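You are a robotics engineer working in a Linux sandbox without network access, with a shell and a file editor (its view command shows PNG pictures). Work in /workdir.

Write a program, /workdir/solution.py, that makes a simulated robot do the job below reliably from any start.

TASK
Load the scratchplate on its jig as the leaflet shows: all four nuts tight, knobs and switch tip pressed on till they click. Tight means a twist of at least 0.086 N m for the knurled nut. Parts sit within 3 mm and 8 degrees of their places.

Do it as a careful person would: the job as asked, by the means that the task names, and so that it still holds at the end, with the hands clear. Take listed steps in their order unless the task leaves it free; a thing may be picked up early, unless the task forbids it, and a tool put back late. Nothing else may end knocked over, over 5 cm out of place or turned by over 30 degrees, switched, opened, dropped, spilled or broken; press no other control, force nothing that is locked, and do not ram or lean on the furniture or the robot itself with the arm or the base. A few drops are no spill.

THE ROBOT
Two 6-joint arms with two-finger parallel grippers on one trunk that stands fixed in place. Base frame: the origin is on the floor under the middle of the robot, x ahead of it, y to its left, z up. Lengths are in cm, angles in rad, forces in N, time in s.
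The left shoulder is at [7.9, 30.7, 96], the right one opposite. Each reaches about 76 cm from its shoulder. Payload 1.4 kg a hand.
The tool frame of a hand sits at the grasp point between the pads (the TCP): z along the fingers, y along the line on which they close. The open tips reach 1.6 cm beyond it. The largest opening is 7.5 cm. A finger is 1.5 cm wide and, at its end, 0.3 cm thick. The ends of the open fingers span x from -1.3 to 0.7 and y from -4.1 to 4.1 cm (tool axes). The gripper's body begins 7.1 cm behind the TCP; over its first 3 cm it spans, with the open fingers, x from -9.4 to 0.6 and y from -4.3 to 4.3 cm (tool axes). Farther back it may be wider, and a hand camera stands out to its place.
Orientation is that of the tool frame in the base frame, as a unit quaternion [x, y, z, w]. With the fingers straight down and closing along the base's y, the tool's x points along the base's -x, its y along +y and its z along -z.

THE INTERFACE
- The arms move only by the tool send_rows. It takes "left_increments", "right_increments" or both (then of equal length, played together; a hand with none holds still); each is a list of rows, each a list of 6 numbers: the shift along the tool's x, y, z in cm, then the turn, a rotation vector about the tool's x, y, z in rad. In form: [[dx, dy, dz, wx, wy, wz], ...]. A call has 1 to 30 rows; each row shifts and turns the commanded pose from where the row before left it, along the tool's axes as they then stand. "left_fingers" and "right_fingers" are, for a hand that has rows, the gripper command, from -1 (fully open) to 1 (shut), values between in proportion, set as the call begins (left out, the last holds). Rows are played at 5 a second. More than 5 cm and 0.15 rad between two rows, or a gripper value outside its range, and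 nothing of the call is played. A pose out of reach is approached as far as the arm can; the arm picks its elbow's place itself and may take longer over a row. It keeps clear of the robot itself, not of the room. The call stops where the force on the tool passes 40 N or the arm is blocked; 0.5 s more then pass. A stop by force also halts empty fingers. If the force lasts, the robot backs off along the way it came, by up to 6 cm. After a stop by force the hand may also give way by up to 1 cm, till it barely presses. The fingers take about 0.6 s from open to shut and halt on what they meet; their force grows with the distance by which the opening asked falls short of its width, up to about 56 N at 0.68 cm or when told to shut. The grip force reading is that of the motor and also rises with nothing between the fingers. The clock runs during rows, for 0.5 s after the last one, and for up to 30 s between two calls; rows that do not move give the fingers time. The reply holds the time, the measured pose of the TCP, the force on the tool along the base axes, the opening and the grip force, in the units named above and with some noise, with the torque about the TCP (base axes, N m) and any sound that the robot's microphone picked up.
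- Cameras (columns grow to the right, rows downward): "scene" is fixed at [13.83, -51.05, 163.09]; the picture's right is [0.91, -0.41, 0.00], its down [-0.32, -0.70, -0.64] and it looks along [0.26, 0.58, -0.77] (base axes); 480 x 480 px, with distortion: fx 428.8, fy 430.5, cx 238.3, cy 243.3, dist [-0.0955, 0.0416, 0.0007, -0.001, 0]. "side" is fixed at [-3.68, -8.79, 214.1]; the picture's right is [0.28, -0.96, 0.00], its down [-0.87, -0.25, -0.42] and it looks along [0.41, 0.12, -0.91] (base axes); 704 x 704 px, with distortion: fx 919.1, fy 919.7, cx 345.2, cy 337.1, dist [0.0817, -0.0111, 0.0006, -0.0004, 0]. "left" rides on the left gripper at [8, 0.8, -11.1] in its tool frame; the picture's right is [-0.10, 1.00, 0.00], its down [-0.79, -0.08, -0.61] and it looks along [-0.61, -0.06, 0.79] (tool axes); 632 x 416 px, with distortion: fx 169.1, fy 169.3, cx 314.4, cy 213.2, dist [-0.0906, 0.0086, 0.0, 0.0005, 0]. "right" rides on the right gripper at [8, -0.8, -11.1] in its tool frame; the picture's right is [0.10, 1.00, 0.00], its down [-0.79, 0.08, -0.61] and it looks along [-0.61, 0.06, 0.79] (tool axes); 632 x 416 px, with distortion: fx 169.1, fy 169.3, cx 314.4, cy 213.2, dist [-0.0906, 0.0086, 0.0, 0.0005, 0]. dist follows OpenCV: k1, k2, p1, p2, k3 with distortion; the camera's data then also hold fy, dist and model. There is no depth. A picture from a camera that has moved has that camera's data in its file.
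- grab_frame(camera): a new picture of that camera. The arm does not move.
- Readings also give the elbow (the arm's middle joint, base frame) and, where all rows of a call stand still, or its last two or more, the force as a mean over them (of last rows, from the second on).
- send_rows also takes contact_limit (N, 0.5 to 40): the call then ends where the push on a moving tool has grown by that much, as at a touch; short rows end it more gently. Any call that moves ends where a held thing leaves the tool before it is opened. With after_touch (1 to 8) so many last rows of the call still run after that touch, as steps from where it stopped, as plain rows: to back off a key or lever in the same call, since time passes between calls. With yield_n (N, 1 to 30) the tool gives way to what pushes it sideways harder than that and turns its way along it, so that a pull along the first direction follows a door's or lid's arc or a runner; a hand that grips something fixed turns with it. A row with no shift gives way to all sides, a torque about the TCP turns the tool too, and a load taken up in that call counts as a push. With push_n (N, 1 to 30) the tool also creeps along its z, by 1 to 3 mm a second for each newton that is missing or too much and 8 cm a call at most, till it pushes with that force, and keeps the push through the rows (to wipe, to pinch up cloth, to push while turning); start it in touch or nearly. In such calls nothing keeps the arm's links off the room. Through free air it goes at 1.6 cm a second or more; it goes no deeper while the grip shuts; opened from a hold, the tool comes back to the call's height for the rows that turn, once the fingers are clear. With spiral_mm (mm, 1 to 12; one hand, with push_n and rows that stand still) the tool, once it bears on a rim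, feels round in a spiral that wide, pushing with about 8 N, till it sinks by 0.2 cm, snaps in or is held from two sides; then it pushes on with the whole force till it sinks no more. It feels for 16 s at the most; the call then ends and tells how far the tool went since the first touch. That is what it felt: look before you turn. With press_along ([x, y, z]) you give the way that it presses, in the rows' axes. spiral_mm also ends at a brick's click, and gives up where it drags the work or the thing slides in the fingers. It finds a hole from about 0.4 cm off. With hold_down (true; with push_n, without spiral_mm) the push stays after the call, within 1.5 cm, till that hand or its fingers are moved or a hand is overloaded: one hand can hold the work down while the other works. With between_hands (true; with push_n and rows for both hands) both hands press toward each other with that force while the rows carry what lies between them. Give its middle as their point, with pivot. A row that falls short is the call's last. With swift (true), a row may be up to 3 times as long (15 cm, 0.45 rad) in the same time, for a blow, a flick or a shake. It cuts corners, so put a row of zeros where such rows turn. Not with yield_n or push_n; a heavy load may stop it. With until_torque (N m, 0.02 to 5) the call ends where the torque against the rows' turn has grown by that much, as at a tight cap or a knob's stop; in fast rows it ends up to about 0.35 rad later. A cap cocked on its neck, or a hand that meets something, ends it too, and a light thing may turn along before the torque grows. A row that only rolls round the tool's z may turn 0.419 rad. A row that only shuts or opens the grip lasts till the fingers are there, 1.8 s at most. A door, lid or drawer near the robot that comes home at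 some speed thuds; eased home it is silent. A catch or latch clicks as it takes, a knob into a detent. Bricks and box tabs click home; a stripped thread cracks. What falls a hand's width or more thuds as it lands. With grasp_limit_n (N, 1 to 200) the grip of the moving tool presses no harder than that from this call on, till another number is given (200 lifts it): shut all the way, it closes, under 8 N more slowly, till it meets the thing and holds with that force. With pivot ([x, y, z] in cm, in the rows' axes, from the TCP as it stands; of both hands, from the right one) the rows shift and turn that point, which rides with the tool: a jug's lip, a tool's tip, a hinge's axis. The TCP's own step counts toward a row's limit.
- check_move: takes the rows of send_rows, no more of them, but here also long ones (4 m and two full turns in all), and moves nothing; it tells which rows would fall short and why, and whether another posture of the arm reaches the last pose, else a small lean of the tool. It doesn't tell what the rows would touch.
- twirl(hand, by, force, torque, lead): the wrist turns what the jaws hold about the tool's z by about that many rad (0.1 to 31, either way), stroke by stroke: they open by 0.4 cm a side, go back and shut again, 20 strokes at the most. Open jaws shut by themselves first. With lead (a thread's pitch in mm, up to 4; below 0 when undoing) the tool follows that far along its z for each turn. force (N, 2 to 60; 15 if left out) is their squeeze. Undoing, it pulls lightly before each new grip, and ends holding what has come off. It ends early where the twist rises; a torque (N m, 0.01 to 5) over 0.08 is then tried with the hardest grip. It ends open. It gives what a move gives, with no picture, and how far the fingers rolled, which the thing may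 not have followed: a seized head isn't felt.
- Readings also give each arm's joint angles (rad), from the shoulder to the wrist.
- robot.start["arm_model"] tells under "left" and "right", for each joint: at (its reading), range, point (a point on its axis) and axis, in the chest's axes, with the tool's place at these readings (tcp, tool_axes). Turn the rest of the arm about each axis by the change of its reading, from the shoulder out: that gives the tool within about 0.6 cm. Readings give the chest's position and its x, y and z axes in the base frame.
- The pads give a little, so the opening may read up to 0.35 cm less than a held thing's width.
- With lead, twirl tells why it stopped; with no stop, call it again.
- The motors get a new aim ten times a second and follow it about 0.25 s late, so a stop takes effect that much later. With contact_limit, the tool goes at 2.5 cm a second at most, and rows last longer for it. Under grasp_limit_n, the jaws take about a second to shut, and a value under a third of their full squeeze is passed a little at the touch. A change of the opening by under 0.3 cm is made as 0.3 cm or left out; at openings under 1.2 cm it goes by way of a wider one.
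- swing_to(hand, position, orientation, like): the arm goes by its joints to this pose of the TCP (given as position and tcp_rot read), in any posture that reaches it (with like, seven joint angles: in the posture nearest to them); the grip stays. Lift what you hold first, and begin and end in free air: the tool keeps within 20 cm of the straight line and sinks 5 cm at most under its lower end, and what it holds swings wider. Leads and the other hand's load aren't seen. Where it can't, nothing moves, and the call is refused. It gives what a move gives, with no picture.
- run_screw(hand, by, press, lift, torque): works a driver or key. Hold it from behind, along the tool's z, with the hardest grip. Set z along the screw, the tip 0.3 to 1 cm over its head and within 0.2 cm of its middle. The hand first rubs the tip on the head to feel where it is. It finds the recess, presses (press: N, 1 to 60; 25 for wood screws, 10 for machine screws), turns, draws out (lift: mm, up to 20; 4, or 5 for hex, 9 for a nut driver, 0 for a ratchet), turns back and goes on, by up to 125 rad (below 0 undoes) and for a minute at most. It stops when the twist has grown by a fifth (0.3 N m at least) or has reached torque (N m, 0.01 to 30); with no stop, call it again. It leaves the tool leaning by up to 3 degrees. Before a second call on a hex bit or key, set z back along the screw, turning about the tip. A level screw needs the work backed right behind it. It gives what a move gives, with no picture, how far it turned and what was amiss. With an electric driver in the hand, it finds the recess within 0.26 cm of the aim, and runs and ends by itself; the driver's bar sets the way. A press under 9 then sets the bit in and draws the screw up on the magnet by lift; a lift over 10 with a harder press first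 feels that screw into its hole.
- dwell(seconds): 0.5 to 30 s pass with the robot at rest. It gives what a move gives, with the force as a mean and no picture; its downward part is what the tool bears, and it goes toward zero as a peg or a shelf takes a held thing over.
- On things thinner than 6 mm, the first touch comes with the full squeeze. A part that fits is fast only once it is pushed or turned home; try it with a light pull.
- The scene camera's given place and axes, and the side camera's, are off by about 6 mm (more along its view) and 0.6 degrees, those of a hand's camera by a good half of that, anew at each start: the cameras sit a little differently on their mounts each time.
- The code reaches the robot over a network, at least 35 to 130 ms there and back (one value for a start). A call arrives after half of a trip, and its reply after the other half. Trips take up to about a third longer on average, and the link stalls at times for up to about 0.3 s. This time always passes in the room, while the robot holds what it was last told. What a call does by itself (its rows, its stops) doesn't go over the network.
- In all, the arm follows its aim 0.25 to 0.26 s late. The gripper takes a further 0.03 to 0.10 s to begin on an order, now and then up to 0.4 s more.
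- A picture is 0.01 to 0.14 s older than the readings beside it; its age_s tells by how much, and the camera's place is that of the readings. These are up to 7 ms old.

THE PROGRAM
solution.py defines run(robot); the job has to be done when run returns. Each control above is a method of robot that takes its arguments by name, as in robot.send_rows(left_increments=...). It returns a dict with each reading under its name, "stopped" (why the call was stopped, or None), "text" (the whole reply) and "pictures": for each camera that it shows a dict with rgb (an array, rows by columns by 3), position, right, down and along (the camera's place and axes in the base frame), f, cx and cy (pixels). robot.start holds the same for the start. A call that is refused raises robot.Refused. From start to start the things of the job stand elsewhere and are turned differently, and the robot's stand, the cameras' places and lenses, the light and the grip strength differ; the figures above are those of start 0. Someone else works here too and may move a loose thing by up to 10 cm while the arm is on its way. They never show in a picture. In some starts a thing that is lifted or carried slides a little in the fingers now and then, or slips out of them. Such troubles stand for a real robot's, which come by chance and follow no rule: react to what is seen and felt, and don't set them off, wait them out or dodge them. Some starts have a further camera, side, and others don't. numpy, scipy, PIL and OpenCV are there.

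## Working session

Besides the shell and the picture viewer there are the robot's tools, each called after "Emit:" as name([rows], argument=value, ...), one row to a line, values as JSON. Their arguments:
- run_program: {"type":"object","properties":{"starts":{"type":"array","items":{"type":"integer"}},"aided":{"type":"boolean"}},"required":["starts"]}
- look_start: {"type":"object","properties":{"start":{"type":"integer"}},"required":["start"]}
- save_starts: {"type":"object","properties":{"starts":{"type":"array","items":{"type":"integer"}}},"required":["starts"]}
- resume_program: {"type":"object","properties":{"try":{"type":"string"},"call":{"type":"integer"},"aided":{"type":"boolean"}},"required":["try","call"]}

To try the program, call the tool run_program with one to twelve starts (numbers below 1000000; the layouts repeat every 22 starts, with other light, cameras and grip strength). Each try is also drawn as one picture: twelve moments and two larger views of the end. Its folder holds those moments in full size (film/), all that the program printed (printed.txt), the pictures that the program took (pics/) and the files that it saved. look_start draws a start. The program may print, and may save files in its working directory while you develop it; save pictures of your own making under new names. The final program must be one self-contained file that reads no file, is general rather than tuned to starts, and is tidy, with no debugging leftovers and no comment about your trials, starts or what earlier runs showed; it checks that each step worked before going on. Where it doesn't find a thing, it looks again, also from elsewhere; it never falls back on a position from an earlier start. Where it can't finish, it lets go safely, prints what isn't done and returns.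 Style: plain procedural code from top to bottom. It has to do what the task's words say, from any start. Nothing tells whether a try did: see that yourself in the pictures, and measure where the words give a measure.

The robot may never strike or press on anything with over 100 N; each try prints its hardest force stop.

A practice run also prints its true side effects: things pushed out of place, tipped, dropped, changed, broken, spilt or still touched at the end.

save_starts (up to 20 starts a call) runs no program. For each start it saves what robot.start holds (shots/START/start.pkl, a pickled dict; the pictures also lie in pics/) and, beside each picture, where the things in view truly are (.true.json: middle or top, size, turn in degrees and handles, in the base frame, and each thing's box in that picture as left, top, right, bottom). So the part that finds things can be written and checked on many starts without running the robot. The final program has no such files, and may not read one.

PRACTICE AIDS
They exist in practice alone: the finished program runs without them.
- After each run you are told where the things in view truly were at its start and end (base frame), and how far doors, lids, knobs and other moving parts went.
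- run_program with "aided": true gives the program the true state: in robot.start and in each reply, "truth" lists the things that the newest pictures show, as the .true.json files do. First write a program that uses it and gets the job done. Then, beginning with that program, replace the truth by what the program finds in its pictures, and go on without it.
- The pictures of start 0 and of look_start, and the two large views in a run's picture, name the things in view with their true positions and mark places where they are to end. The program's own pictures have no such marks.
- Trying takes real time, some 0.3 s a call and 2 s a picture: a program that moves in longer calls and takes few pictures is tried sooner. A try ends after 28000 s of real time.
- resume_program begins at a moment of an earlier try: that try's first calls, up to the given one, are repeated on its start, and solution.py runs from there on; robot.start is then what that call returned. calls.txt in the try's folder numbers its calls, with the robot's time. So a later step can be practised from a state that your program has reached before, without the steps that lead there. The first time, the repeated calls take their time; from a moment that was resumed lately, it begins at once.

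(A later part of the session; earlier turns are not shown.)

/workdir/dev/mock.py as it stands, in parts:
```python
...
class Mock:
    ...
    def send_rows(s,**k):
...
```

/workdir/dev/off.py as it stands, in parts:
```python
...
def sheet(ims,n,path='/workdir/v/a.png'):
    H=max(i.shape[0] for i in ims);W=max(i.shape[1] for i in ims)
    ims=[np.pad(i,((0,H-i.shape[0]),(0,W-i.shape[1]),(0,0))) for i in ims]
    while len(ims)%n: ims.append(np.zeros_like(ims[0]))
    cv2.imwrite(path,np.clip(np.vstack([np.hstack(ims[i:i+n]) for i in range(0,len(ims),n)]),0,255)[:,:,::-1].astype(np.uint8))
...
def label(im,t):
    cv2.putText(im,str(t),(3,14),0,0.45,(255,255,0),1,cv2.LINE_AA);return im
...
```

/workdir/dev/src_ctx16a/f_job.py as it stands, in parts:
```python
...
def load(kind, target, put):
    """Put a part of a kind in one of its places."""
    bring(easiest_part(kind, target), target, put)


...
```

```bash
cd /workdir; cat src/d_plan.py
```

```text
# ---------------------------------------------------------------- the room

POSTS = [(6.8, 10.4), (7.0, -5.6), (-6.2, 10.4)]
POST_TOP = 3.6
STAND = (0.0, -32.6)  # the middle of the two rails on which the plate can be set down
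MAP_CELL = 0.1
MAP_X, MAP_Y = np.arange(-45, 30, MAP_CELL), np.arange(-70, 40, MAP_CELL)
MARGINS = (0.1, 0.25, 0.5)

# The robot's own beam and its left pedestal as boxes. Balls round the wrist and round the hand: their middles, and
# the radii that they need toward the robot and toward the wall.
ROBOT_BOXES = np.array([[(-6, -42.6, 78.7), (15.1, 42.6, 85)], [(-6, 24.4, 80), (9.6, 35.6, 98.5)]])
WRIST_BALLS = [((0, 0, 0), 4.3, 3.3), ((4.5, 0, 0), 4.3, 3.5), ((0, 0, 7.4), 4.3, 4.0)]
HAND_BALLS = [((8.5, 0, -11.5), 3.3, 2.1)] + [((x, side * y, z), *radii) for side in (1, -1) for x, y, z, *radii in (
    (0, 4, -8.5, 3.7, 1.5), (-8.5, 4, -8.5, 3.7, 1.5), (0, 3.5, 0.5, 2.7, -np.inf), (-3, 4.5, -4, 2.85, -np.inf))]


def cells(points):
    return (np.clip((points[..., 0] - MAP_X[0]) / MAP_CELL + 0.5, 0, len(MAP_X) - 1).astype(int),
            np.clip((points[..., 1] - MAP_Y[0]) / MAP_CELL + 0.5, 0, len(MAP_Y) - 1).astype(int))


def round_kernel(radius):
    return cv2.getStructuringElement(cv2.MORPH_ELLIPSE, (2 * int(round(radius / MAP_CELL)) + 1,) * 2)


def paint(parts):
    """A map of the heights of the jig and of some parts."""
    blocks = [(JIG_TOP, JIG_OUTLINE)] + [(POST_TOP, disc(1.2, post)) for post in POSTS]
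    for part in parts:
        for solid in bodies(part["kind"]):
            points = apply(part["pose"], corners(solid))
            blocks.append((points[:, 2].max(), points[:, :2]))
    heights = np.zeros((len(MAP_X), len(MAP_Y)), np.float32)
    for height, outline in sorted(blocks, key=lambda block: block[0]):
        spots = np.round((outline - [MAP_X[0], MAP_Y[0]])[:, ::-1] / MAP_CELL * 16).astype(np.int32)
        cv2.fillConvexPoly(heights, cv2.convexHull(spots), float(height), shift=4)
    return heights


def level_tops():
    """A map of the heights of what a part can lie on."""
    return paint([part for part in state["parts"] if part["kind"] in ("plate", "strip")])


def support(point):
    return float(level_tops()[cells(np.asarray(point))])


def map_room(views):
    """Find the bare bench top, the wall at its side, and what else stands on it."""
    layers = [colour_layer([view], "green", 0.0, MAP_X[::4], MAP_Y[::4]) for view in views]
    green = cv2.resize(np.sort(layers, 0)[-2], (len(MAP_Y), len(MAP_X))) > 0.45
    near = (MAP_X > -22) & (MAP_X < 5)
    state["wall"] = MAP_Y[green[near].mean(0) > 0.4].max(initial=14.0) + 0.3
    front = MAP_X[green[:, (MAP_Y > -40) & (MAP_Y < 14)].mean(1) > 0.5].min(initial=-10.0)
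    known = cv2.dilate(paint(state["parts"]), round_kernel(1.5)) + cv2.dilate(paint([]), round_kernel(4.0)) > 0
    other = (~green & ~known & (MAP_X > front + 1.5)[:, None] & (MAP_Y < state["wall"] - 1.5)).astype(np.uint8)
    thin, bulky = (cv2.morphologyEx(other, cv2.MORPH_OPEN, round_kernel(radius)) for radius in (0.4, 1.5))
    state["stand"] = paint([part for part in state["parts"] if part["kind"] == "plate"]) > paint([])
    state["ground"] = np.minimum(2.5 * MAP_CELL * cv2.distanceTransform(bulky, cv2.DIST_L2, 3)
                                 + np.float32(0.7) * thin, 14)
    state["ground"][:, MAP_Y > state["wall"]] = 99
    loose = [part for part in state["parts"] if part["kind"] not in ("plate", "strip")]
    state["bare"] = green | (cv2.dilate(paint(loose) - paint([]), round_kernel(1.0)) > 0) & (state["ground"] == 0)


def height_maps(but=None):
    """Heights of everything but one part, widened by each of the margins."""
    heights = np.maximum(state["ground"], paint([part for part in state["parts"] if part is not but]))
    return [cv2.dilate(heights, round_kernel(margin)) for margin in MARGINS]


def finger_probes(levels, spacing):
    rows = []
    for z in levels:
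        back, thick = (np.interp(-z, (-1.6, 1.16, 4.84, 7), values)
                       for values in ((-0.5, -2.9, -6.3, -7.5), (0.28, 0.76, 2.3, 2.6)))
        rows += [(0.63, 0, z), (0.63, thick / 2, z), (back, 0, z)]
        rows += [(0.63 + share * (back - 0.63), thick + share * (0.28 - thick), z)
                 for share in np.linspace(0, 1, int((0.63 - back) / spacing) + 2)]
    return np.array(rows)


TIP_PROBES = finger_probes((1.6, 1.3, 1.0, 0.6, 0.2, -0.3, -0.8, -1.4), 0.3)
ROOT_PROBES = finger_probes(np.arange(-2.0, -7.0, -0.8), 0.9)
BODY_PROBES = np.array([(x, y, z) for x in np.linspace(0.7, -9.4, 7) for y in np.linspace(-4.6, 4.6, 7) for z in (-7, -10.2)]
                       + [(x, y, -6.6) for x in (0.7, -1, -3) for y in (-5, 5)]
                       + [(-9.6, y, z) for y in np.linspace(-4.6, 4.6, 9) for z in (-7.3, -8.0, -8.7, -9.4)]
                       + [(x, y, z) for x, z in ((3, -10.5), (5, -10.8), (7, -11.2), (9.0, -10.3), (10.5, -12.2))
                          for y in (-2.1, 0, 2.1)])


def clearance(poses, opening, maps, extra=np.zeros((0, 3))):
    """How many of the margins the hand, and extra points in its frame, keep at each pose."""
    def clear(points, layers, gap):
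        spots = np.einsum("kij,nj->kni", poses[:, :3, :3], points) + poses[:, None, :3, 3]
        index = cells(spots)
        return sum((spots[..., 2] > layer[index] + gap).all(1).astype(int) for layer in layers)

    tips, roots = (np.vstack([on_finger(probes, side, opening) for side in (1, -1)]) for probes in (TIP_PROBES, ROOT_PROBES))
    return (clear(np.vstack([tips, extra]), maps, 0.02) * clear(roots, maps[2:], 0.2)
            * clear(BODY_PROBES, maps[2:], 0.4))


def arm_room(hand, poses):
    """The arm's slack at bench poses; negative also where it would meet the wall or the robot, or was blocked lately."""
    reads = read_pose(hand, poses)
    joints = inverse(hand, reads)[0]
    link = shift(apply(reads, WRIST)) @ turn(2, joints[:, 0]) @ turn(1, joints[:, 1:4].sum(1) - np.pi)
    room, bench = slack(hand, reads), inv(state["bench"] @ to_pose(state[hand]["errors"][:6]))
    for frames, balls in ((link, WRIST_BALLS), (reads, HAND_BALLS)):
        for point, to_robot, to_wall in balls:
            middle = apply(frames, point)
            mirrored = middle * [1, SIDE[hand], 1]
            gaps = [np.linalg.norm(mirrored - np.clip(mirrored, *block), axis=1) - to_robot for block in ROBOT_BOXES]
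            room = np.minimum(room, 0.15 * np.min(gaps + [state["wall"] - apply(bench, middle)[:, 1] - to_wall], 0))
    for posture in state[hand]["barred"]:
        room = np.minimum(room, np.linalg.norm(joints - posture, axis=1) - 0.08)
    return room


def raised(pose, by):
    return shift(0, 0, by) @ pose


def merit(hand, poses, opening, maps):
    """How good tool poses are to come down to; minus infinity where they are not possible."""
    scores = np.full(len(poses), -np.inf)
    room = arm_room(hand, poses)
    good = np.flatnonzero(room > 0.08)
    if len(good):
        room = np.minimum(room[good], arm_room(hand, raised(poses[good], 6)) + 0.05)
        margins = clearance(poses[good], opening, maps) * (room > 0.08)
        scores[good] = np.array([-np.inf, -2.0, -0.7, 0.0])[margins] + 5 * (np.minimum(room, 0.4) - 0.4)
    return scores


# ------------------------------------------------------------------ travel

PARKING = {"left": (28, 30, 95), "right": (28, -38, 95)}


def outward(hand, point):
    """The heading from an arm's shoulder to a bench point."""
    way = np.asarray(point)[:2] - apply(inv(state["bench"]), [6, 30 * SIDE[hand], 96])[:2]
    return np.arctan2(way[1], way[0])


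def easiest(hand, corner, heading=None):
    """The pose at a place that the arm takes most easily."""
    leans = np.arange(-0.5, 0.9, 0.1)
    poses = hand_pose(corner, outward(hand, corner) if heading is None else heading, leans)
    return poses[np.argmax(np.minimum(arm_room(hand, poses), 0.45) - 0.1 * abs(leans - 0.15))]


def held_probes(hand):
    part = state[hand]["held"]
    if part is None:
        return np.zeros((0, 3))
    return apply(part["grip"], np.vstack([edge_points(solid["outline"], height, 0.5)[:, 0] for solid in bodies(part["kind"])
                                          for height in (solid["bottom"], solid["top"])]))


def by_joints(hand, start, end):
    """Bench poses between two, with all joints turning evenly."""
    first, last = inverse(hand, read_pose(hand, np.array([start, end])))[0]
    count = int(max(norm(corner_of(end) - corner_of(start)) / 2.6, norm(last - first) / 0.12)) + 2
    return list(true_pose(hand, forward(hand, np.linspace(first, last, count + 1)[1:-1])))


def crossings(hand, up, over):
    """Ways from one pose to another, as lists of poses between them, the plainest first."""
    yield []
    yield by_joints(hand, up, over)
    middle = (corner_of(up) + corner_of(over)) / 2
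    for nearer, higher in ((0, 0), (0, 4), (8, 4), (16, 8)):
        via = easiest(hand, middle + apply(turn(2, outward(hand, middle)), (-nearer, 0, higher)))
        yield by_joints(hand, up, via) + [via] + by_joints(hand, via, over)


def free_way(hand, goal, opening):
    """A way straight up, across at a safe height and straight down to a pose, as a list of poses; None if there is none."""
    arm = state[hand]
    start, maps, extra = arm["aim"], height_maps(arm["held"]), held_probes(hand)
    floor = min(0.03, arm_room(hand, np.array([start, goal])).min() - 0.03)

    def free(poses, width, below, margins):
        return arm_room(hand, poses).min() > floor and clearance(raised(poses, -below), width, maps, extra).min() >= margins

    widths = np.linspace(reading(hand, "gripper_width"), opening, 5)
    for caution in ((0.7, 3), (0.3, 1)):
        for height in (0, 4, 5.5, 7, 8.5, 10, 12, 15, 19):
            up, over = (raised(end, max(0, height - corner_of(end)[2])) for end in (start, goal))
            if free(over[None], opening, *caution) and all(free(up[None], width, *caution) for width in widths):
                for via in crossings(hand, up, over):
                    way = [up] + via + [over]
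                    if free(np.array(sum((between(p, q, 0.7) for p, q in zip(way, way[1:])), [])), opening, *caution):
                        return way + [over, goal] * int(height > corner_of(goal)[2])
    return None


def travel(hand, goal, opening=None, settled=True):
    """Go to a pose by a free way, and set the fingers at its top."""
    arm, before = state[hand], reading(hand, "gripper_width")
    way = free_way(hand, goal, before if opening is None else opening)
    if way is None:
        raise barring(hand, goal, "there is no free way")
    arm["parked"], resets = False, opening is not None and abs(opening - before) > 0.8
    if not resets or np.allclose(way[0], arm["aim"]) or move(hand, way[0]):
        poses, options = way[:1] + way, dict(opening=opening, wait=1 * resets)
        if settle(hand, *poses, within=0.15, **options) if settled else move(hand, *poses, **options):
            return
    raise barring(hand, goal, "the arm was stopped on its way")


def barring(hand, goal, why):
    """Keep the planning away from a pose that the arm did not get to; returns the exception that says so."""
    state[hand]["barred"].append(inverse(hand, read_pose(hand, goal))[0])
    return Blocked(why)


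def back_off():
    """After an arm was blocked, move it a little: up if it is low, else to where it has most room."""
    for hand in SIDE:
        if not state[hand]["parked"]:
            here = where(hand)
            ways = np.array([(0, 0, 3)] if corner_of(here)[2] < 7 else
                            [(x, y, z) for x in (-2, 0, 2) for y in (-2, 0, 2) for z in (0, 2)])
            way = state["bench"][:3, :3] @ ways[np.argmax(arm_room(hand, shift(ways) @ here))]
            play(hand, [shift(way * share) @ state[hand]["command"] for share in (0.3, 0.7, 1, 1)])
            state[hand]["aim"] = where(hand)


def park(hand):
    """Put an arm up and out of the other one's way."""
    if not state[hand]["parked"]:
        goal = true_pose(hand, hand_pose(PARKING[hand], 0, 0))
        halfway = (corner_of(state[hand]["aim"]) + corner_of(goal)) / 2
        if corner_of(state[hand]["aim"])[2] < 14:
            travel(hand, easiest(hand, [*halfway[:2], 15.0]), settled=False)
        move(hand, goal, step=4)
        state[hand]["parked"] = True


# ------------------------------------------------------------------- grips

PAD = np.array([(0.62, 0, 1.6), (-0.49, 0, 1.57), (-1.3, 0, 0.64), (-1.3, 0, -1.16), (0.64, 0, -1.16)])
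ALONG, ACROSS, ANY_WAY = (0, np.pi), (-np.pi / 2, np.pi / 2), np.arange(24) * np.pi / 12

LEANS = (*np.arange(-0.6, 0.65, 0.1), *np.arange(0.7, 1.01, 0.05))
HANDY = (-18, -5)
OFF_MIDDLE = (0, -1.2, 1.2, -2.0, 2.0, -2.6, 2.6)

# Where each kind may be held: the place (x, y), the lowest point of the fingers, the height of the contact,
# the width, the headings, and how much worse it is than the best grip.
GRIPS = {
    "pickup": [(x, 0, 0.65, 1.55, 1.39, ALONG, 0.5 * abs(x)) for x in OFF_MIDDLE] + [(0, 0, 0.65, 1.55, 6.6, ACROSS, 1.5)],
    "cap": [(x, 0, floor, contact, 1.84, ALONG, worse + 0.5 * abs(x)) for x in OFF_MIDDLE
            for floor, contact, worse in ((0.6, 1.3, 0), (1.15, 1.55, 1.2))] + [(0, 0, 0.6, 1.3, 6.98, ACROSS, 2.0)],
    "switch": [(0, 0, 1.75, 2.25, 1.76, ALONG, 0), (0, 0, 1.75, 2.25, 1.53, ACROSS, 0), (0, 0, 2.62, 3.0, 0.87, ANY_WAY, 1.2)],
    "jack": [(0, 0, 1.4, 1.9, 1.85, ALONG, 0), (0, 0, 1.4, 1.9, 2.35, ACROSS, 0), (0, 0, 2.28, 2.7, 0.91, ANY_WAY, 1.2)],
    "pot": [(0, 0, 0.55, 1.0, 2.38, np.add.outer(ALONG, (-0.2, 0, 0.2)).ravel(), 0),
            (0, 0, 1.42, 1.9, 0.86, ANY_WAY, 0.5)],
    "plate": [(0.4, 4.8, -0.3, 0.1, 3.68, (0,), 0.3), (0.4, -0.8, -0.3, 0.1, 3.68, (0,), 0)],
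    "nut": [(0, 0, -0.2, 0.2, 1.52, ANY_WAY, 0), (0, 0, 0.04, 0.25, 1.52, ANY_WAY, 0.6)],
    "knob": [(0, 0, 0.35, 0.8, 1.9, ANY_WAY, 0)],
    "tip": [(0, 0, 0.5, 0.9, 0.84, ANY_WAY, 0)],
}


def pad_pose(lean, floor, contact):
    """Tool pose, heading along x, whose pads end at a floor and have their middle on the z axis at the contact."""
    pose = hand_pose((0, 0, 0), 0, lean)
    outline = apply(pose, PAD)
    pose, outline = raised(pose, floor - outline[:, 2].min()), outline + [0, 0, floor - outline[:, 2].min()]
    crossings = [p[0] + (q[0] - p[0]) * (contact - p[2]) / (q[2] - p[2])
                 for p, q in zip(outline, np.roll(outline, -1, 0)) if (p[2] - contact) * (q[2] - contact) < 0]
    lowest = outline[outline[:, 2] < floor + (contact - floor) / 3, 0].mean()
    return shift(-(0.7 * np.mean(crossings) + 0.3 * lowest), 0, 0) @ pose


def grips(kind, tight):
    """Ways to hold a kind: tool poses in its frame, widths and merits. tight adds poorer ones for narrow places."""
    offsets = [(0, 0)] + [(-0.33, 0), (0.3, 0), (0, 0.35), (-0.33, 0.35)] * tight
    rows = [(flat(x, y, heading) @ shift(forth, 0, up) @ pad_pose(lean, floor, contact), width,
             -worse - 0.8 * abs(lean - 0.15) - 2 * (abs(forth) + up) - 40 * max(0, lean - 0.72) ** 2 * (kind == "plate"))
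< truncated lines 290-316 >
... bank) @ inv(pads) @ tools, openings))
    scores = np.array([bonus + merits(hand, poses, openings, maps) for bonus, poses, openings in options])
    best = np.argmax(scores, 0), np.arange(len(tools))
    poses, openings = (np.array([option[k] for option in options])[best] for k in (1, 2))
    return scores[best], inv(pose) @ poses, openings


def slants_for(kind, tight):
    """The rolls and turns of the hand that a kind puts up with."""
    long = kind in ("pickup", "cap")
    banks = ((-0.4, -0.22, 0, 0.22, 0.4) * long
             or (-0.52, -0.38, -0.22, 0.22, 0.38, 0.52) * (tight and kind not in ("plate", "nut")))
    return [(bank, skew) for bank in banks for skew in ((-0.4, -0.2, 0, 0.2, 0.4) if long and tight else (0,)) if bank or skew]


def twins(kind, pose):
    """The poses in which a kind looks the same."""
    return pose @ turn(2, np.arange(0, 2 * np.pi - 0.01, np.pi / 12 if kind in ROUND else PERIODS.get(kind, np.pi)))


def best_move(hand, start, targets, ways, maps):
    """The best way from some approaches to one of some targets; its merit is minus infinity if there is none."""
    scores, tools, openings = start
    usable = np.flatnonzero(np.isfinite(scores))
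    best = dict(merit=-np.inf)
    for target in targets if len(usable) else ():
        total = (scores + ways[2])[usable] + merits(hand, target @ ways[0][usable], ways[1][usable] + 0.6, maps)
        if total.max() > best["merit"]:
            k = usable[np.argmax(total)]
            best = dict(merit=total.max(), hand=hand, approach=tools[k], opening=min(openings[k], FULL_OPENING),
                        grip=ways[0][k], width=ways[1][k], target=target)
    return best


def footprint(kind, pose):
    """Points along the outline of a part as seen from above."""
    points = points_of(kind, pose)[:, :2]
    return edge_points(points[ConvexHull(points).vertices], 0, 0.4)[:, 0]


def free_places(kind, stance, maps, count=10):
    """Poses in which a kind, standing as it does about the origin, fits on the bare bench: a group for each handy spot."""
    room = cv2.distanceTransform((state["bare"] & (maps[0] == 0)).astype(np.uint8), cv2.DIST_L2, 3) * MAP_CELL
    outline = footprint(kind, stance)
    spots = np.stack(np.meshgrid(np.arange(-27, 6.0), np.arange(-46, 18.0), indexing="ij"), -1).reshape(-1, 2)
    spots, yaws = spots[room[cells(spots)] > 0.8], np.arange(12) * np.pi / 6
    gaps = np.array([room[cells(spots[:, None] + apply(turn(2, yaw), outline)[:, :2])].min(1) for yaw in yaws]).T
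    costs = np.linalg.norm(spots - HANDY, axis=1) - 5 * np.minimum(gaps, 2.0).mean(1)
    chosen = []
    for k in np.argsort(costs):
        if len(chosen) < count and gaps[k].max() > 0.5 and all(norm(spots[k] - spots[other]) > 5.5 for other in chosen):
            chosen.append(k)
    return [flat(*spots[k], yaws[gaps[k] > 0.5]) @ stance for k in chosen]


def stops(part, maps):
    """Groups of poses in which a part can be set down on its way, the likeliest group first."""
    kind = part["kind"]
    if kind == "plate":
        return [[resting(kind, STAND[0] + dx, STAND[1] + dy, yaw) for dy, yaw in ((0.8, 0), (1.5, 0), (1.3, -0.15), (0.7, -0.3))]
                for dx in (-2.6, -3.6)]
    period = 0.1 if kind in ROUND else PERIODS.get(kind, np.pi)
    return [group[(yaw_of(group) + 0.01) % (2 * np.pi) < period] for group in free_places(kind, np.eye(4), maps)]


def touches(part, spots, maps):
    """For each hand, the poses in which its shut fingertips rest on spots of a part, which spots, and their merits.

    Laid over on its side, the hand reaches farther."""
    angles = [(heading, lean, 0) for heading in np.arange(-1.2, 1.21, 0.2) for lean in np.arange(0.1, 0.95, 0.1)]
    angles += [(-side * heading, 0, side * bank) for side in (1, -1) for heading in np.arange(0.9, 2.2, 0.1)
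               for bank in np.arange(0.7, 1.16, 0.05)]
    index, (heading, lean, bank) = np.repeat(np.arange(len(spots)), len(angles)), np.tile(angles, (len(spots), 1)).T
    fingertip = shift(np.where(bank, 0.45, 0.4 * (not upright(part))), 0.28 * np.sign(bank))
    tools = {hand: hand_pose(spots[index], outward(hand, spots[0]) + heading, lean, bank) @ fingertip for hand in SIDE}
    return {hand: (tools[hand], index, merit(hand, tools[hand], 0.0, maps) - lean - 2 * abs(bank) - (hand == "right"))
            for hand in SIDE}


def best_stroke(part, options, bonuses, path, maps):
    """The best of some touches from which to follow a path, with a bonus for each spot."""
    best = dict(merit=-np.inf)
    for hand, (tools, index, starts) in options.items():
        likely = np.argsort(-starts - bonuses[index])[:150]
        scores = bonuses[index[likely]] + np.min([starts[likely]] + [
            merit(hand, shift(way) @ tools[likely], 0.0, maps) for way in path[::-(len(path) // 3 + 1)]], 0)
        if scores.max() > best["merit"]:
            best = dict(merit=scores.max(), hand=hand, path=path, approach=inv(part["pose"]) @ tools[likely[np.argmax(scores)]])
    return best


def remoteness(room):
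    """A map of how long the way is to an open place in front of the robot; narrow passages count for more."""
    costs = np.float32(MAP_CELL * np.interp(room, (0, 0.5, 3.5), (9, 4, 1)))
    goal = (room > 3) & (np.hypot(*np.meshgrid(MAP_X - HANDY[0], MAP_Y - HANDY[1], indexing="ij")) < 15)
    ways = np.float32(np.where(goal, 0, 999))
    for k in range(500):
        ways = np.minimum(ways, cv2.erode(ways, round_kernel(0.1) if k % 2 else None) + costs)
    return ways


def plan_drag(part, ease=None):
    """The best way to drag a part with the fingertips. ease(pose) tells how good a place is; else a less remote one is."""
    kind, pose, maps = part["kind"], part["pose"], height_maps(part)
    centre, base, top = centre_of(kind, pose), bodies(kind)[0], bodies(kind)[-1]
    level = support(centre)
    free = (maps[0] <= level).astype(np.uint8)
    room = (cv2.distanceTransform(free, cv2.DIST_L2, 3) - cv2.distanceTransform(1 - free, cv2.DIST_L2, 3)) * MAP_CELL
    floor = level_tops() == level if level else state["bare"] | (cv2.dilate(paint([]), round_kernel(4.0)) > 0)
    outline = footprint(kind, pose)
    flat_top = upright(part) and kind in ("pickup", "cap", "knob")
    column = centre + np.outer(np.arange(3, -1, -0.02), (0, 0, 1))
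    inside = np.any([(column @ planes[:, :3].T + planes[:, 3]).max(1) < 0 for planes in solids([part])], 0)
    spots = apply(pose, (top["rim"][:, 0] - 0.3 * top["rim"][:, 2])[::2] + [0, 0, top["top"]]) if flat_top else column[inside][:1]
    options, best, remote = touches(part, spots, maps), dict(merit=-np.inf), None if ease else remoteness(room)
    rolls = kind in ROUND + ("pot",) and not upright(part)
    for length in (3, 5.5, 8) + (1, 1.8) * rolls:
        for angle in np.arange(0, 2 * np.pi - 0.01, np.pi / (24 if rolls else 8)):
            way = np.array([np.cos(angle), np.sin(angle), 0])
            path = np.outer(np.linspace(0, length, int(length / 0.25)), way)
            gaps = room[cells(outline + path[:, None])].min(1)
            if gaps.min() < min(gaps[0], 0.15 + 0.35 * flat_top) - 0.1 or not floor[cells(centre + path[-1])]:
                continue
            ahead = apply(inv(pose), spots + 1.3 * way)
            topples = flat_top & ((ahead @ base["planes"][:-2, :3].T + base["planes"][:-2, 3]).max(1) > 0)
            rolls_off = rolls * 12 * max(0, length * norm(np.cross(way, pose[:3, 2])) - 0.8)
            plan = best_stroke(part, options, np.where(topples, -np.inf, -1.5 - 0.1 * length - rolls_off), path, maps)
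            if 0.5 * plan["merit"] > best["merit"]:
                onward = ease(shift(path[-1]) @ pose) if ease else -1.5 * remote[cells(centre + path[-1])]
                best = max(best, dict(plan, merit=0.5 * plan["merit"] + onward), key=lambda option: option["merit"])
    return best


def plan_tipping(part):
    """The best way to tip a fallen pickup or cap over one of its long edges with the fingertips, toward upright."""
    kind, pose, maps = part["kind"], part["pose"], height_maps(part)
    foot, crown = (bodies(kind)[k]["outline"][:, 1].max() for k in (0, -1))
    up, height, places = np.sign(pose[2, 1]), bodies(kind)[-1]["top"], np.arange(-2, 2.1)
    cases = ([((foot * up, 0.1), (-foot * up, 0), -up * np.arccos(pose[2, 2]))] if pose[2, 2] > -0.8 else
             [((0.85 * side, 0), (crown * side, height), side * np.pi / 2) for side in (1, -1)])
    plans = [dict(merit=-np.inf)]
    for touch, edge, angle in cases:
        poses = pose @ shift(0, *edge) @ turn(0, angle * np.r_[np.linspace(0, 0.68, 15), 1]) @ inv(shift(0, *edge))
        path = apply(poses[:-1], (0, *touch)) - apply(pose, (0, *touch))
        if maps[0][cells(footprint(kind, poses[-1]))].max() <= support(centre_of(kind, pose)):
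            options = touches(part, apply(pose, [(x, *touch) for x in places]), maps)
            plans.append(best_stroke(part, options, -0.4 * abs(places), np.vstack([path, path[-1] * [1.3, 1.3, 1]]), maps))
    return max(plans, key=lambda option: option["merit"])


def plan_move(part, target, tight=False):
    """The next move that brings a part to a target: straight there, or to a place where it can be taken anew."""
    kind, maps = part["kind"], height_maps(part)
    ways, targets = grips(kind, tight), twins(kind, target)
    starts = {hand: approaches(hand, part["pose"], ways, maps, slants_for(kind, tight)) for hand in SIDE}
    plan = dict(best_move("left", starts["left"], targets, ways, maps), final=True)
    for group in stops(part, maps) if plan["merit"] < -2.5 else ():
        for stop in group:
            firsts = [best_move(hand, starts[hand], twins(kind, stop), ways, maps) for hand in SIDE]
            first = max(firsts, key=lambda option: option["merit"] - 0.3 * (option.get("hand") == "right"))
            if first["merit"] - 1.0 > plan["merit"]:
                onward = max(best_move("left", approaches("left", stop, ways, maps), targets, ways, maps)["merit"], -9)
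                total = min(first["merit"], onward) + 0.3 * max(first["merit"], onward) - 1.0
                if total > plan["merit"]:
                    plan = dict(first, merit=total, final=False, onward=onward)
        if plan.get("onward", -9) > -1.6 and plan["merit"] > -8.0:
            break
    if tight:
        return plan

    def ease(pose):
        start = approaches("left", pose, ways, maps)
        return max(best_move("left", start, targets, ways, maps)["merit"], (start[0] + ways[2]).max() - 2, -7)

    if plan["merit"] < -3.2 and kind in ("pickup", "knob") and part.get("drags", 0) < 3:
        plan = max(plan, plan_drag(part, ease), key=lambda option: option["merit"])
    if plan["merit"] < -5:
        plan = max(plan, plan_move(part, target, True), key=lambda option: option["merit"])
    return plan


def plan_righting(part):
    """The next move for a fallen part: nearly a quarter turn toward upright, or to a place where there is room for that."""
    kind, pose, maps = part["kind"], part["pose"], height_maps(part)
    body = np.vstack([corners(solid) for solid in bodies(kind) if np.ptp(solid["outline"]) > 1 or kind == "tip"])
    top = pose[:3, 2] if pose[2, 2] > -0.8 else pose[:3, 1]
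    lying = grounded(kind, turn(2, -np.arctan2(top[1], top[0])) @ pose)
    low, high = apply(lying, body).min(0), apply(lying, body).max(0)
    lying, contact, (length, width, _) = shift(*-(low + high)[:2] / 2) @ lying, (low + high)[2] / 2, high - low
    standing = grounded(kind, turn(1, -1.3) @ lying, 0.05)
    rows = [(inv(lying) @ flat(x, 0, heading) @ pad_pose(lean, max(0.06, contact - 0.55), contact), size,
             -2 * x - 0.5 * abs(lean - 0.15) - 4 * max(0, -0.45 - lean) - (headings is ACROSS))
            for headings, size, places in ((ALONG, width, (0, 0.2, 0.4)), (ACROSS, length, (0,))) if size < 7
            for x in places for heading in headings for lean in np.arange(-0.65, 0.9, 0.05)]
    ways = [np.array(column) for column in zip(*rows)]
    turning = [ways[0], ways[1], np.where(ways[1] == width, ways[2], -np.inf)]

    def best(starts, targets, ways):
        return max((best_move(hand, starts[hand], targets, ways, maps) for hand in SIDE),
                   key=lambda option: option["merit"] - 0.7 * (option.get("hand") == "right"))

    groups, rising = free_places(kind, lying, maps, 6), inv(lying) @ standing
    starts = {hand: approaches(hand, pose, ways, maps) for hand in SIDE}
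    plan = best(starts, [stop @ rising for group in groups for stop in group], turning)
    starts = {hand: approaches(hand, pose, ways, maps, [(0, -0.3), (0, 0.3)]) for hand in SIDE}
    for group in groups:
        for stop in group if plan["merit"] < -3.5 else ():
            first = best(starts, [stop], ways)
            if first["merit"] - 1.5 > plan["merit"]:
                onward = best({hand: approaches(hand, stop, ways, maps) for hand in SIDE}, group @ rising, turning)
                if min(first["merit"], onward["merit"]) - 1.5 > plan["merit"]:
                    plan = dict(first, merit=min(first["merit"], onward["merit"]) - 1.5)
    return dict(plan, final=False)


def ease_of_reach(tip):
    """The merit with which a hand could take the lying tip if no other part were in the way."""
    parts, state["parts"] = state["parts"], [tip]
    best = 0.0 if upright(tip) else plan_righting(tip)["merit"]
    state["parts"] = parts
    return best


def cap_merits(caps, grip, maps):
    """How good some poses on the bare bench are for a cap that the left hand holds with a grip."""
    rims = np.array([apply(caps, point) for point in SHAPES["cap"][0]["rim"][:, 0]])
    return np.where(maps[0][cells(rims)].max(0) > 0, -np.inf, merit("left", caps @ grip, 2.4, maps))


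def cap_over(point):
    """The best pose for a cap that is held by its near end and covers a point with its far one, or None."""
    beyond, yaw, roll = (grid.ravel() for grid in np.meshgrid(
        (1.2, 1.6, 2.0), outward("left", point) + np.arange(-1.0, 1.01, 0.05), np.arange(-0.3, 0.31, 0.05)))
    caps = flat(*point[:2], yaw, 0.05 + 0.92 * abs(np.sin(roll))) @ shift(beyond - 3.49, 0) @ turn(0, roll)
    grip, maps = shift(-2.6, 0) @ pad_pose(0.85, 0.6, 1.3), height_maps()
    scores = beyond - 2 * abs(roll) + np.min([cap_merits(caps @ shift(-back, 0), grip, maps) for back in (0, 2, 4)], 0)
    return caps[np.argmax(scores)] if np.isfinite(scores.max()) else None


def plan_next(part, target):
    """The next move for a part, however it lies. One that cannot be taken where it is gets dragged elsewhere."""
    kind = part["kind"]
    if upright(part):
        plan = plan_move(part, target)
    else:
        plan = plan_tipping(part) if kind == "pickup" else plan_righting(part)
        if kind == "cap" and (plan["merit"] < -4 or part.get("misses", 0) > 2):
            plan = plan_tipping(part)
    return plan if np.isfinite(plan["merit"]) or kind == "plate" else plan_drag(part)
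```

```bash
cd /workdir; cat > dev/w81.py <<'EOF'
exec(open('dev/off.py').read())
names=['680_left','684_left','689_right','692_right','696_right','700_right','703_right']
ims=[]
for n in names:
    im=cv2.imread(f'runs/045_start256/pics/{n}.png')[:,:,::-1].copy()
    print(n,json.load(open(f'runs/045_start256/pics/{n}.json')))
    ims.append(label(im,n))
sheet(ims,3)
EOF
python3 dev/w81.py | cut -c1-200; sed -n 205,368p src/a_core.py
```

```text
680_left {'position': [41.06, 8.69, 81.25], 'right': [0.8445, -0.5311, 0.0679], 'down': [-0.2051, -0.2037, 0.9573], 'along': [-0.4947, -0.8224, -0.2809], 'f': 169.1, 'cx': 314.4, 'cy': 213.2, 'fy': 16
684_left {'position': [20.83, 9.13, 81.84], 'right': [-0.6842, 0.729, 0.0196], 'down': [0.0514, 0.0214, 0.9985], 'along': [0.7275, 0.6842, -0.0522], 'f': 169.1, 'cx': 314.4, 'cy': 213.2, 'fy': 169.3, 
689_right {'position': [35.91, -2.91, 96.8], 'right': [-0.7485, 0.6622, -0.0342], 'down': [0.3614, 0.4507, 0.8162], 'along': [0.5559, 0.5986, -0.5767], 'f': 169.1, 'cx': 314.4, 'cy': 213.2, 'fy': 169.
692_right {'position': [39.95, -6.57, 96.83], 'right': [-0.6573, 0.7529, -0.0344], 'down': [0.4156, 0.4001, 0.8169], 'along': [0.6286, 0.5227, -0.5758], 'f': 169.1, 'cx': 314.4, 'cy': 213.2, 'fy': 169
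696_right {'position': [37.42, -3.27, 92.39], 'right': [-0.9872, 0.159, -0.0139], 'down': [0.0763, 0.5458, 0.8344], 'along': [0.1403, 0.8226, -0.551], 'f': 169.1, 'cx': 314.4, 'cy': 213.2, 'fy': 169.3
700_right {'position': [34.52, 10.22, 90.25], 'right': [0.0959, -0.9894, 0.1098], 'down': [-0.9718, -0.0692, 0.2253], 'along': [-0.2154, -0.1283, -0.968], 'f': 169.1, 'cx': 314.4, 'cy': 213.2, 'fy': 1
703_right {'position': [34.74, 10.36, 89.29], 'right': [0.0814, -0.9906, 0.11], 'down': [-0.9736, -0.0554, 0.2212], 'along': [-0.213, -0.1251, -0.969], 'f': 169.1, 'cx': 314.4, 'cy': 213.2, 'fy': 169.
        arm["errors"] = arm["errors"] - np.linalg.solve(
            rows.T @ rows + np.diag(ERROR_SPREAD ** -2),
            rows.T @ (miss * trust[:, None]).ravel() + arm["errors"] / ERROR_SPREAD ** 2)


# ------------------------------------------------------------------ motion

SHAKE = np.array([0.004, 0.004, -0.007, 0.008, 0.009, 0.009])
LEAD_LIMIT = np.array([2.0, 2.0, 2.0, 0.08, 0.08, 0.08])
STIFFNESS = np.array([32000, 32000, 32000, 4000, 4000, 4000])  # of the joints, in N cm per rad


def reading(hand, name):
    return state["reply"][hand + "_" + name]


def measured(hand):
    pose = shift(reading(hand, "position"))
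    pose[:3, :3] = Rotation.from_quat(reading(hand, "tcp_rot")).as_matrix()
    return pose


def where(hand):
    """Bench pose of the tool, by the readings."""
    return true_pose(hand, measured(hand))


def play(hand, reads, opening=None, **options):
    """Send the tool through a list of read poses; False if it was stopped."""
    arm = state[hand]
    if opening is not None:
        options[hand + "_fingers"] = float(np.clip(1 - 2 * opening / FULL_OPENING, -1, 1))
    for first in range(0, len(reads), 30):
        rows = []
        for read in reads[first:first + 30]:
            row = to_six(inv(arm["command"]) @ read)
            rows.append([*row[:3].round(2).tolist(), *row[3:].round(4).tolist()])  # as the robot rounds them
            arm["command"] = arm["command"] @ to_pose(rows[-1])
        state["reply"] = state["robot"].send_rows(**{hand + "_increments": rows}, **options)
        state["heard"] += [line for line in state["reply"]["text"].split("\n") if "heard" in line]
        if state["reply"]["stopped"] or "out of reach" in state["reply"]["text"]:
            arm.update(command=measured(hand), aim=where(hand), lead=np.zeros(6), doubt=2.0)
            if arm["held"] and "left the tool" in state["reply"]["text"]:
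                raise Dropped(hand)
            return False
    return True


def between(start, end, step):
    """Tool poses from one to another, the fingertips going straight."""
    a, b = corner_of(start), corner_of(end)
    angles, change = hand_angles(start), wrap(hand_angles(end) - hand_angles(start))
    count = int(np.ceil(max(norm(b - a) / step, norm(change) / 0.12, 1)))
    shares = np.arange(1, count + 1)[:, None] / count
    return list(hand_pose(a + (b - a) * shares, *(angles + change * shares).T))


def fine_steps(hand, start, reads):
    """The same path with no row longer than the robot allows, and slower where the arm is nearly stretched."""
    path = []
    for read in reads:
        six, elbows = to_six(inv(start) @ read), inverse(hand, np.array([start, read]))[0][:, 2]
        bending = abs(elbows[1] - elbows[0]) / np.interp(elbows.min(), (0.6, 1.3), (0.03, 0.15))
        count = int(np.ceil(max(norm(six[:3]) / 4.5, norm(six[3:]) / 0.145, bending, 1)))
        path += [start @ to_pose(six * k / count) for k in range(1, count)] + [read]
        start = read
    return path


def shaken(hand, read, count=6, size=0.8):
    """A dying shake of all joints, which frees them from their friction."""
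    joints = inverse(hand, read)[0]
    rest = inv(forward(hand, joints)) @ read
    return [forward(hand, joints + SHAKE * share * (-1) ** k) @ rest
            for k, share in enumerate(np.linspace(size, 0.15, count))] + [read]


def commands(hand, poses):
    """What the arm has to be told for the tool to come to rest at bench poses."""
    arm = state[hand]
    reads = read_pose(hand, np.array(poses))
    if slack(hand, reads).min() < min(-0.12, slack(hand, arm["command"]) - 0.05):
        raise Blocked("a pose is out of reach")
    return shift(arm["lead"][:3]) @ reads @ to_pose([0, 0, 0, *arm["lead"][3:]])


def move(hand, *poses, step=3.0, wait=0, shake=0, rest=0, **options):
    """Move through bench poses. step is the way per row; wait, shake and rest are rows before and after."""
    arm = state[hand]
    path, last = [], arm["aim"]
    for pose in poses:
        path += between(last, pose, step)
        last = pose
    reads = fine_steps(hand, arm["command"], commands(hand, path))
    way = norm(corner_of(last) - corner_of(arm["aim"])) + 10 * norm(wrap(hand_angles(last) - hand_angles(arm["aim"])))
    if shake:
        reads += shaken(hand, reads[-1], shake)
    arm.update(aim=last, hurried=not shake and rest < 3 and way > 1, doubt=arm["doubt"] + 0.03 + (way / 8) ** 2)
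    return play(hand, [arm["command"]] * wait + reads + reads[-1:] * rest, **options)


def give(hand, read):
    """How the joints give way to one newton from below at the fingertips, and by how much these then rise."""
    levers = jacobian(lambda joints: corner_of(forward(hand, joints))[2], inverse(hand, read)[0])[1]
    return levers / STIFFNESS, levers @ (levers / STIFFNESS)


def pressing(hand, reads, depths):
    """Commands that lie some depths beyond read poses, in the way that makes the soft arm press straight down."""
    joints, ways = inverse(hand, reads)[0], np.array([np.divide(*give(hand, read)) for read in reads])
    return reads @ inv(forward(hand, joints)) @ forward(hand, joints - np.reshape(depths, (-1, 1)) * ways)


def glide(hand, poses, depths=0.0, shake=0.8):
    """Go through bench poses, one a row, with the joints kept loose; with depths the tool presses down there."""
    arm = state[hand]
    reads = pressing(hand, commands(hand, poses), depths)
    loose = [shaken(hand, read, 1, shake * (-1) ** k)[0] for k, read in enumerate(reads)]
    arm["aim"], arm["hurried"] = poses[-1], False
    return play(hand, fine_steps(hand, arm["command"], loose + shaken(hand, reads[-1], 3, 0.7 * shake)))


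def lag(hand):
    """By how much the tool falls short of its aim: a shift in base axes and a turn in its own."""
    wanted, got = read_pose(hand, state[hand]["aim"]), measured(hand)
    return np.concatenate([wanted[:3, 3] - got[:3, 3], to_six(inv(got) @ wanted)[3:]])


def learn(hand, most=1.0):
    """Add the lag of a tool in free air to the lead of its commands. Each move ends with some scatter, so average."""
    arm = state[hand]
    gain = min(most, arm["doubt"] / (arm["doubt"] + 1))
    arm["lead"] = np.clip(arm["lead"] + gain * lag(hand), -LEAD_LIMIT, LEAD_LIMIT)
    arm["doubt"] = gain


def settle(hand, *poses, within=0.1, tries=3, **options):
    """Move through poses in free air, and try the last one again till the readings agree with it."""
    for _ in range(tries):
        if not move(hand, *poses, shake=4, **options):
            return False
        miss = lag(hand)
        learn(hand)
        if norm(miss[:3] * [1, 1, 0.6]) < within and norm(miss[3:]) < within / 6:
            break
        poses, options = poses[-1:], {}
    return True


def fingers(hand, opening, force=200.0, rows=3):
    """Set the opening; at zero the fingers shut with the given force. Returns the opening read."""
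    play(hand, [state[hand]["command"]] * rows, opening, grasp_limit_n=float(force))
    return reading(hand, "gripper_width")


def begin(robot):
    state.clear()
    state.update(robot=robot, reply=robot.start, heard=[], bench=shift(0, 0, BENCH_HEIGHT), parts=[], wall=np.inf,
                 ground=0.0)
    for hand in SIDE:
        state[hand] = dict(errors=np.zeros(len(ERROR_SPREAD)), drift=np.eye(4), command=measured(hand), lead=np.zeros(6),
                           doubt=9.0, mount=CAMERA_MOUNT[hand], sights=[], finger_edges=[], hurried=False, held=None,
                           parked=False, practised=False, barred=[])
        state[hand]["aim"] = where(hand)
```

View /workdir/v/a.png

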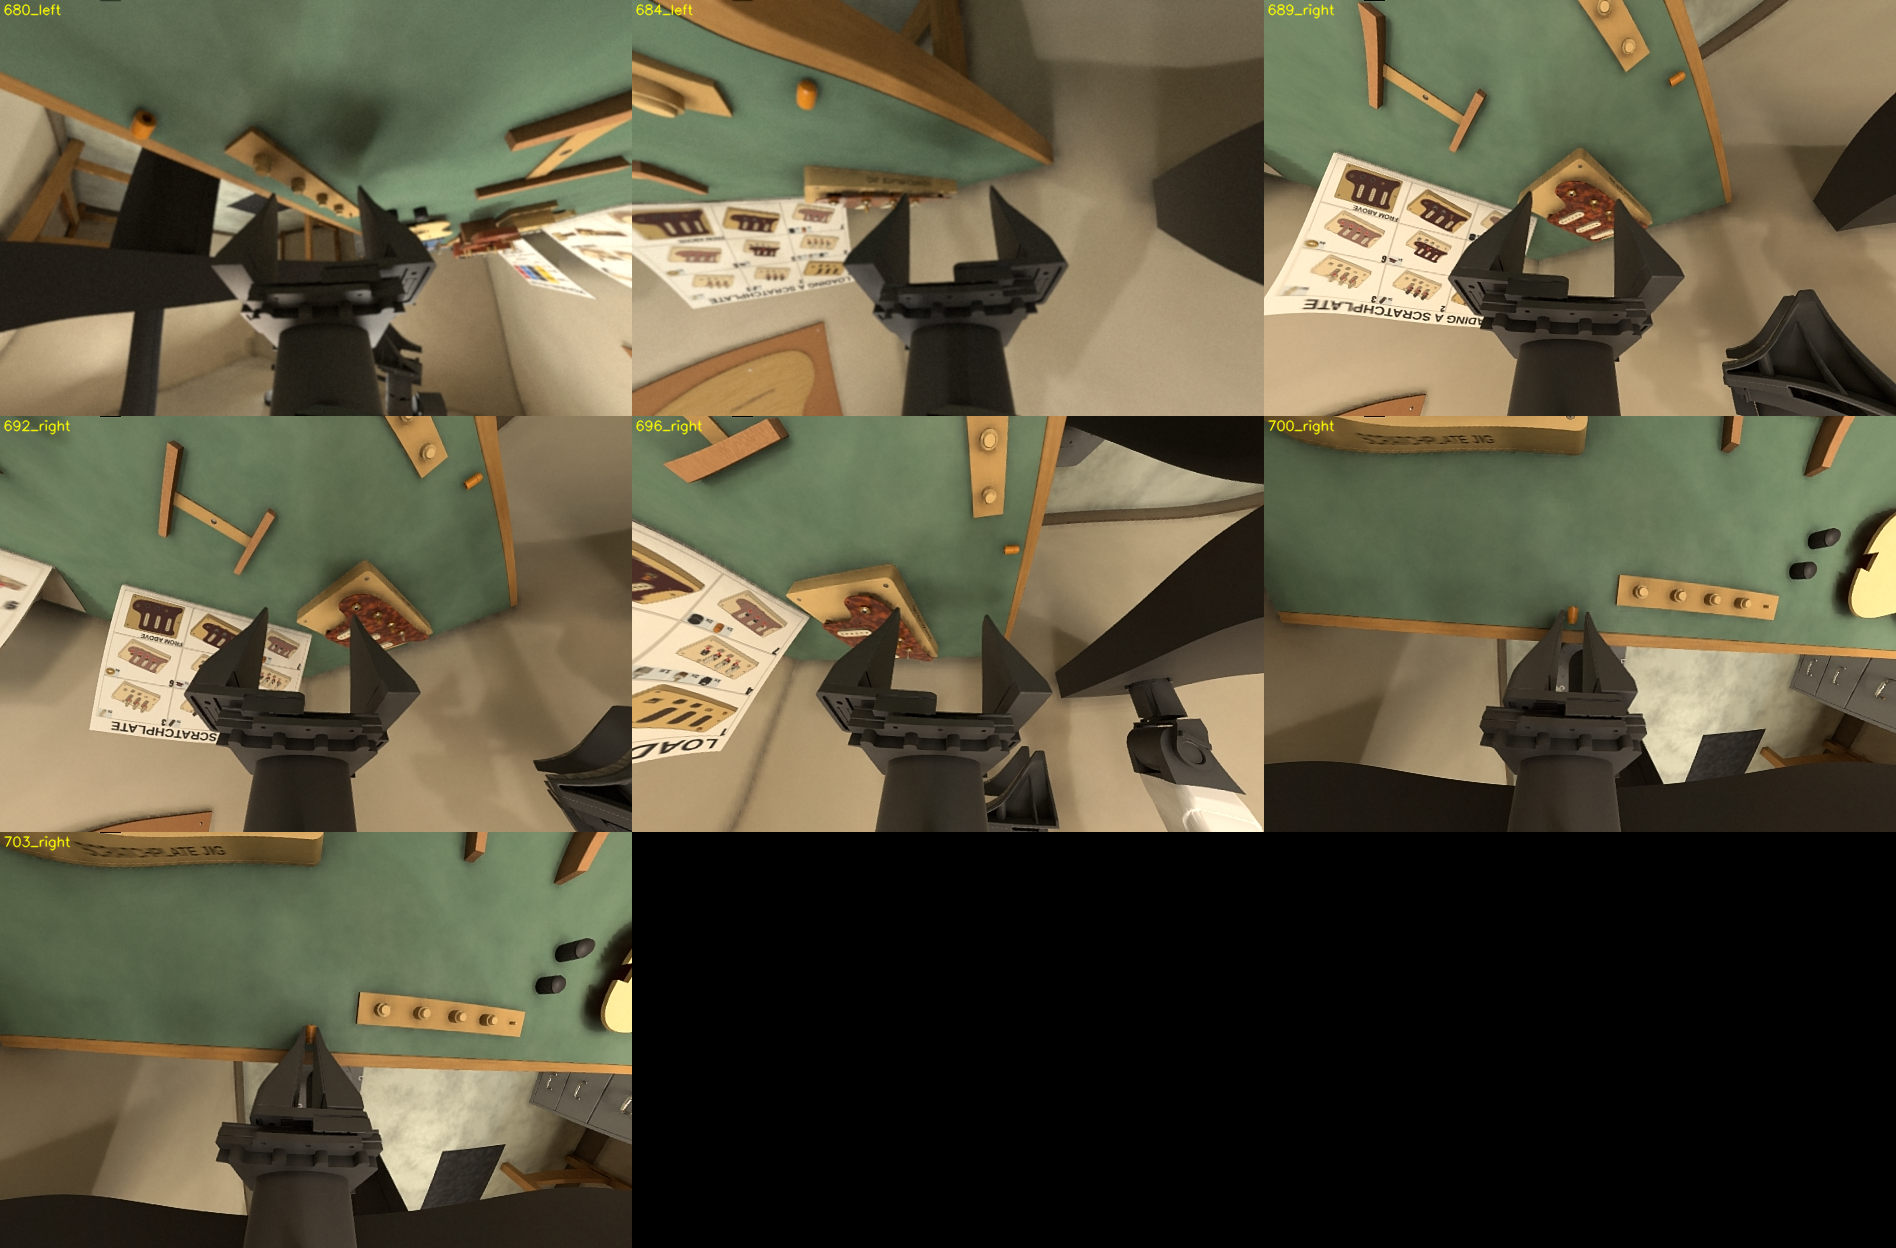

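```bash
cd /workdir; cat > solution.py <<'EOF'
def run(robot):
    print(robot.start["text"])
    print(robot.start["stopped"])
    for row in ([0,0,-0.5,0,0,0],[0.5,0,0,0,0,0],[-0.5,0,0,0,0,0],[0,0.5,0,0,0,0],[0,-0.5,0,0,0,0],[0,0,0.5,0,0,0]):
        r = robot.send_rows(right_increments=[row]*2)
        print(row, r["text"])
EOF
cat dev/hooks.py | head -120
```

```text
import pickle as _pk, time as _time
LIMIT=[3500,900];_LOG=open('views.pks','wb');cv2.setNumThreads(1);_OUT=open('out.txt','w');_T0=_time.time();_CALLS=[0]
np.set_printoptions(precision=3,suppress=True,linewidth=200)
def note(*w):
    print(f"[{_CALLS[0]} {state['reply']['time_s']:.0f}s]",*[round(x,3) if isinstance(x,float) else x for x in w],file=_OUT,flush=True)
class _Spy:
    def __init__(s,r): s.r=r;s.start=r.start;s.Refused=r.Refused
    def __getattr__(s,n):
        f=getattr(s.r,n)
        def g(**k):
            x=f(**k);_CALLS[0]+=1
            if x.get('time_s',0)>LIMIT[0] or x.get('time_s',0)>state.get('ck_t',0)+LIMIT[1]: raise RuntimeError('dev time limit')
            if n!='grab_frame':
                L=[l for l in x['text'].split('\n') if not l.startswith(('time_s','left_','right_','chest','left joints','right joints','stops so far'))]
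                if L and n!='check_move': note('  TEXT',n,' | '.join(L)[:600])
            if 'truth' in x and x['truth']: state['truth']=x['truth']
            return x
        return g
_look0=look
def look(*a,**k):
    v=_look0(*a,**k);v['call']=_CALLS[0];v['mount']=state[v['hand']]['mount'];v['bench']=state['bench'];v['truth']=state.get('truth')
    _pk.dump(dict({k:x for k,x in v.items() if k not in('soft','tones','grain','tints','solids','shell')},parts=[dict(p,views=[]) for p in state['parts']],held=[p is state[v['hand']]['held'] for p in state['parts']]),_LOG);_LOG.flush();return v
def save():
    for p in state['parts']: p['views']=[]
    _pk.dump({k:v for k,v in state.items() if k not in('robot',)},open('state.pkl','wb'))
    import resource;note('real',_time.time()-_T0,'cpu',_time.process_time(),'rss',resource.getrusage(0).ru_maxrss//1024)
def truth(name):
    return [inv(state['bench'])@flat(t['centre'][0],t['centre'][1],rad(t['yaw']),74) for t in state['robot'].start['truth'] if name in t['name']]
main=run
def run(robot):
    import traceback
    try: main(_Spy(robot))
    except Exception: print(traceback.format_exc()[-150:]);note(traceback.format_exc())
    save()
def tr(part):
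    kind=part['kind'];T=[t for t in state.get('truth',[]) if {'pickup':'coil','pot':'potent','tip':'tip','switch':'toggle'}.get(kind,kind) in t['name']]
    if not T: return None
    n=[t['centre'] for t in state['robot'].start['truth'] if 'nut' in t['name']]
    B=state['bench']
    if abs(yaw_of(B))<0.1 and len(n)==4: B=shift(n[0][0]+20.7,max(c[1] for c in n)+19.4,74)
    t=min(T,key=lambda t:norm(apply(inv(B),t['centre'])[:2]-part['pose'][:2,3]))
    return 'T',apply(inv(B),t['centre'])[:2].round(2).tolist(),t['yaw'],t['tilt'],np.round(np.array(t['foot_top_z'])-74,2).tolist()
def checkpoint(w=''):
    state['ck_t']=state['reply']['time_s']
    _pk.dump(dict({k:v for k,v in state.items() if k not in('robot','reply')},parts=[dict(p,views=[]) for p in state['parts']]),open('ck%d.pkl'%_CALLS[0],'wb'));note('CK',w,state['left']['lead'])
def resume(robot,path,call):
    state.clear();state.update(_pk.load(open('/workdir/runs/'+path,'rb')));state.update(robot=robot,reply=robot.start,ck_t=robot.start['time_s']);_CALLS[0]=call
    for h in SIDE: state[h].setdefault('doubt',9.0);state[h].setdefault('barred',[]);state[h].setdefault('practised',bool(state[h]['sights']))
    for p in state['parts']: p.setdefault('views',[])
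_track0=track_jig;_AG=[None]
def track_jig(*a,**k):
    r=_track0(*a,**k);_AG[0]=r[2:];return r
def agree(): return _AG[0]
```

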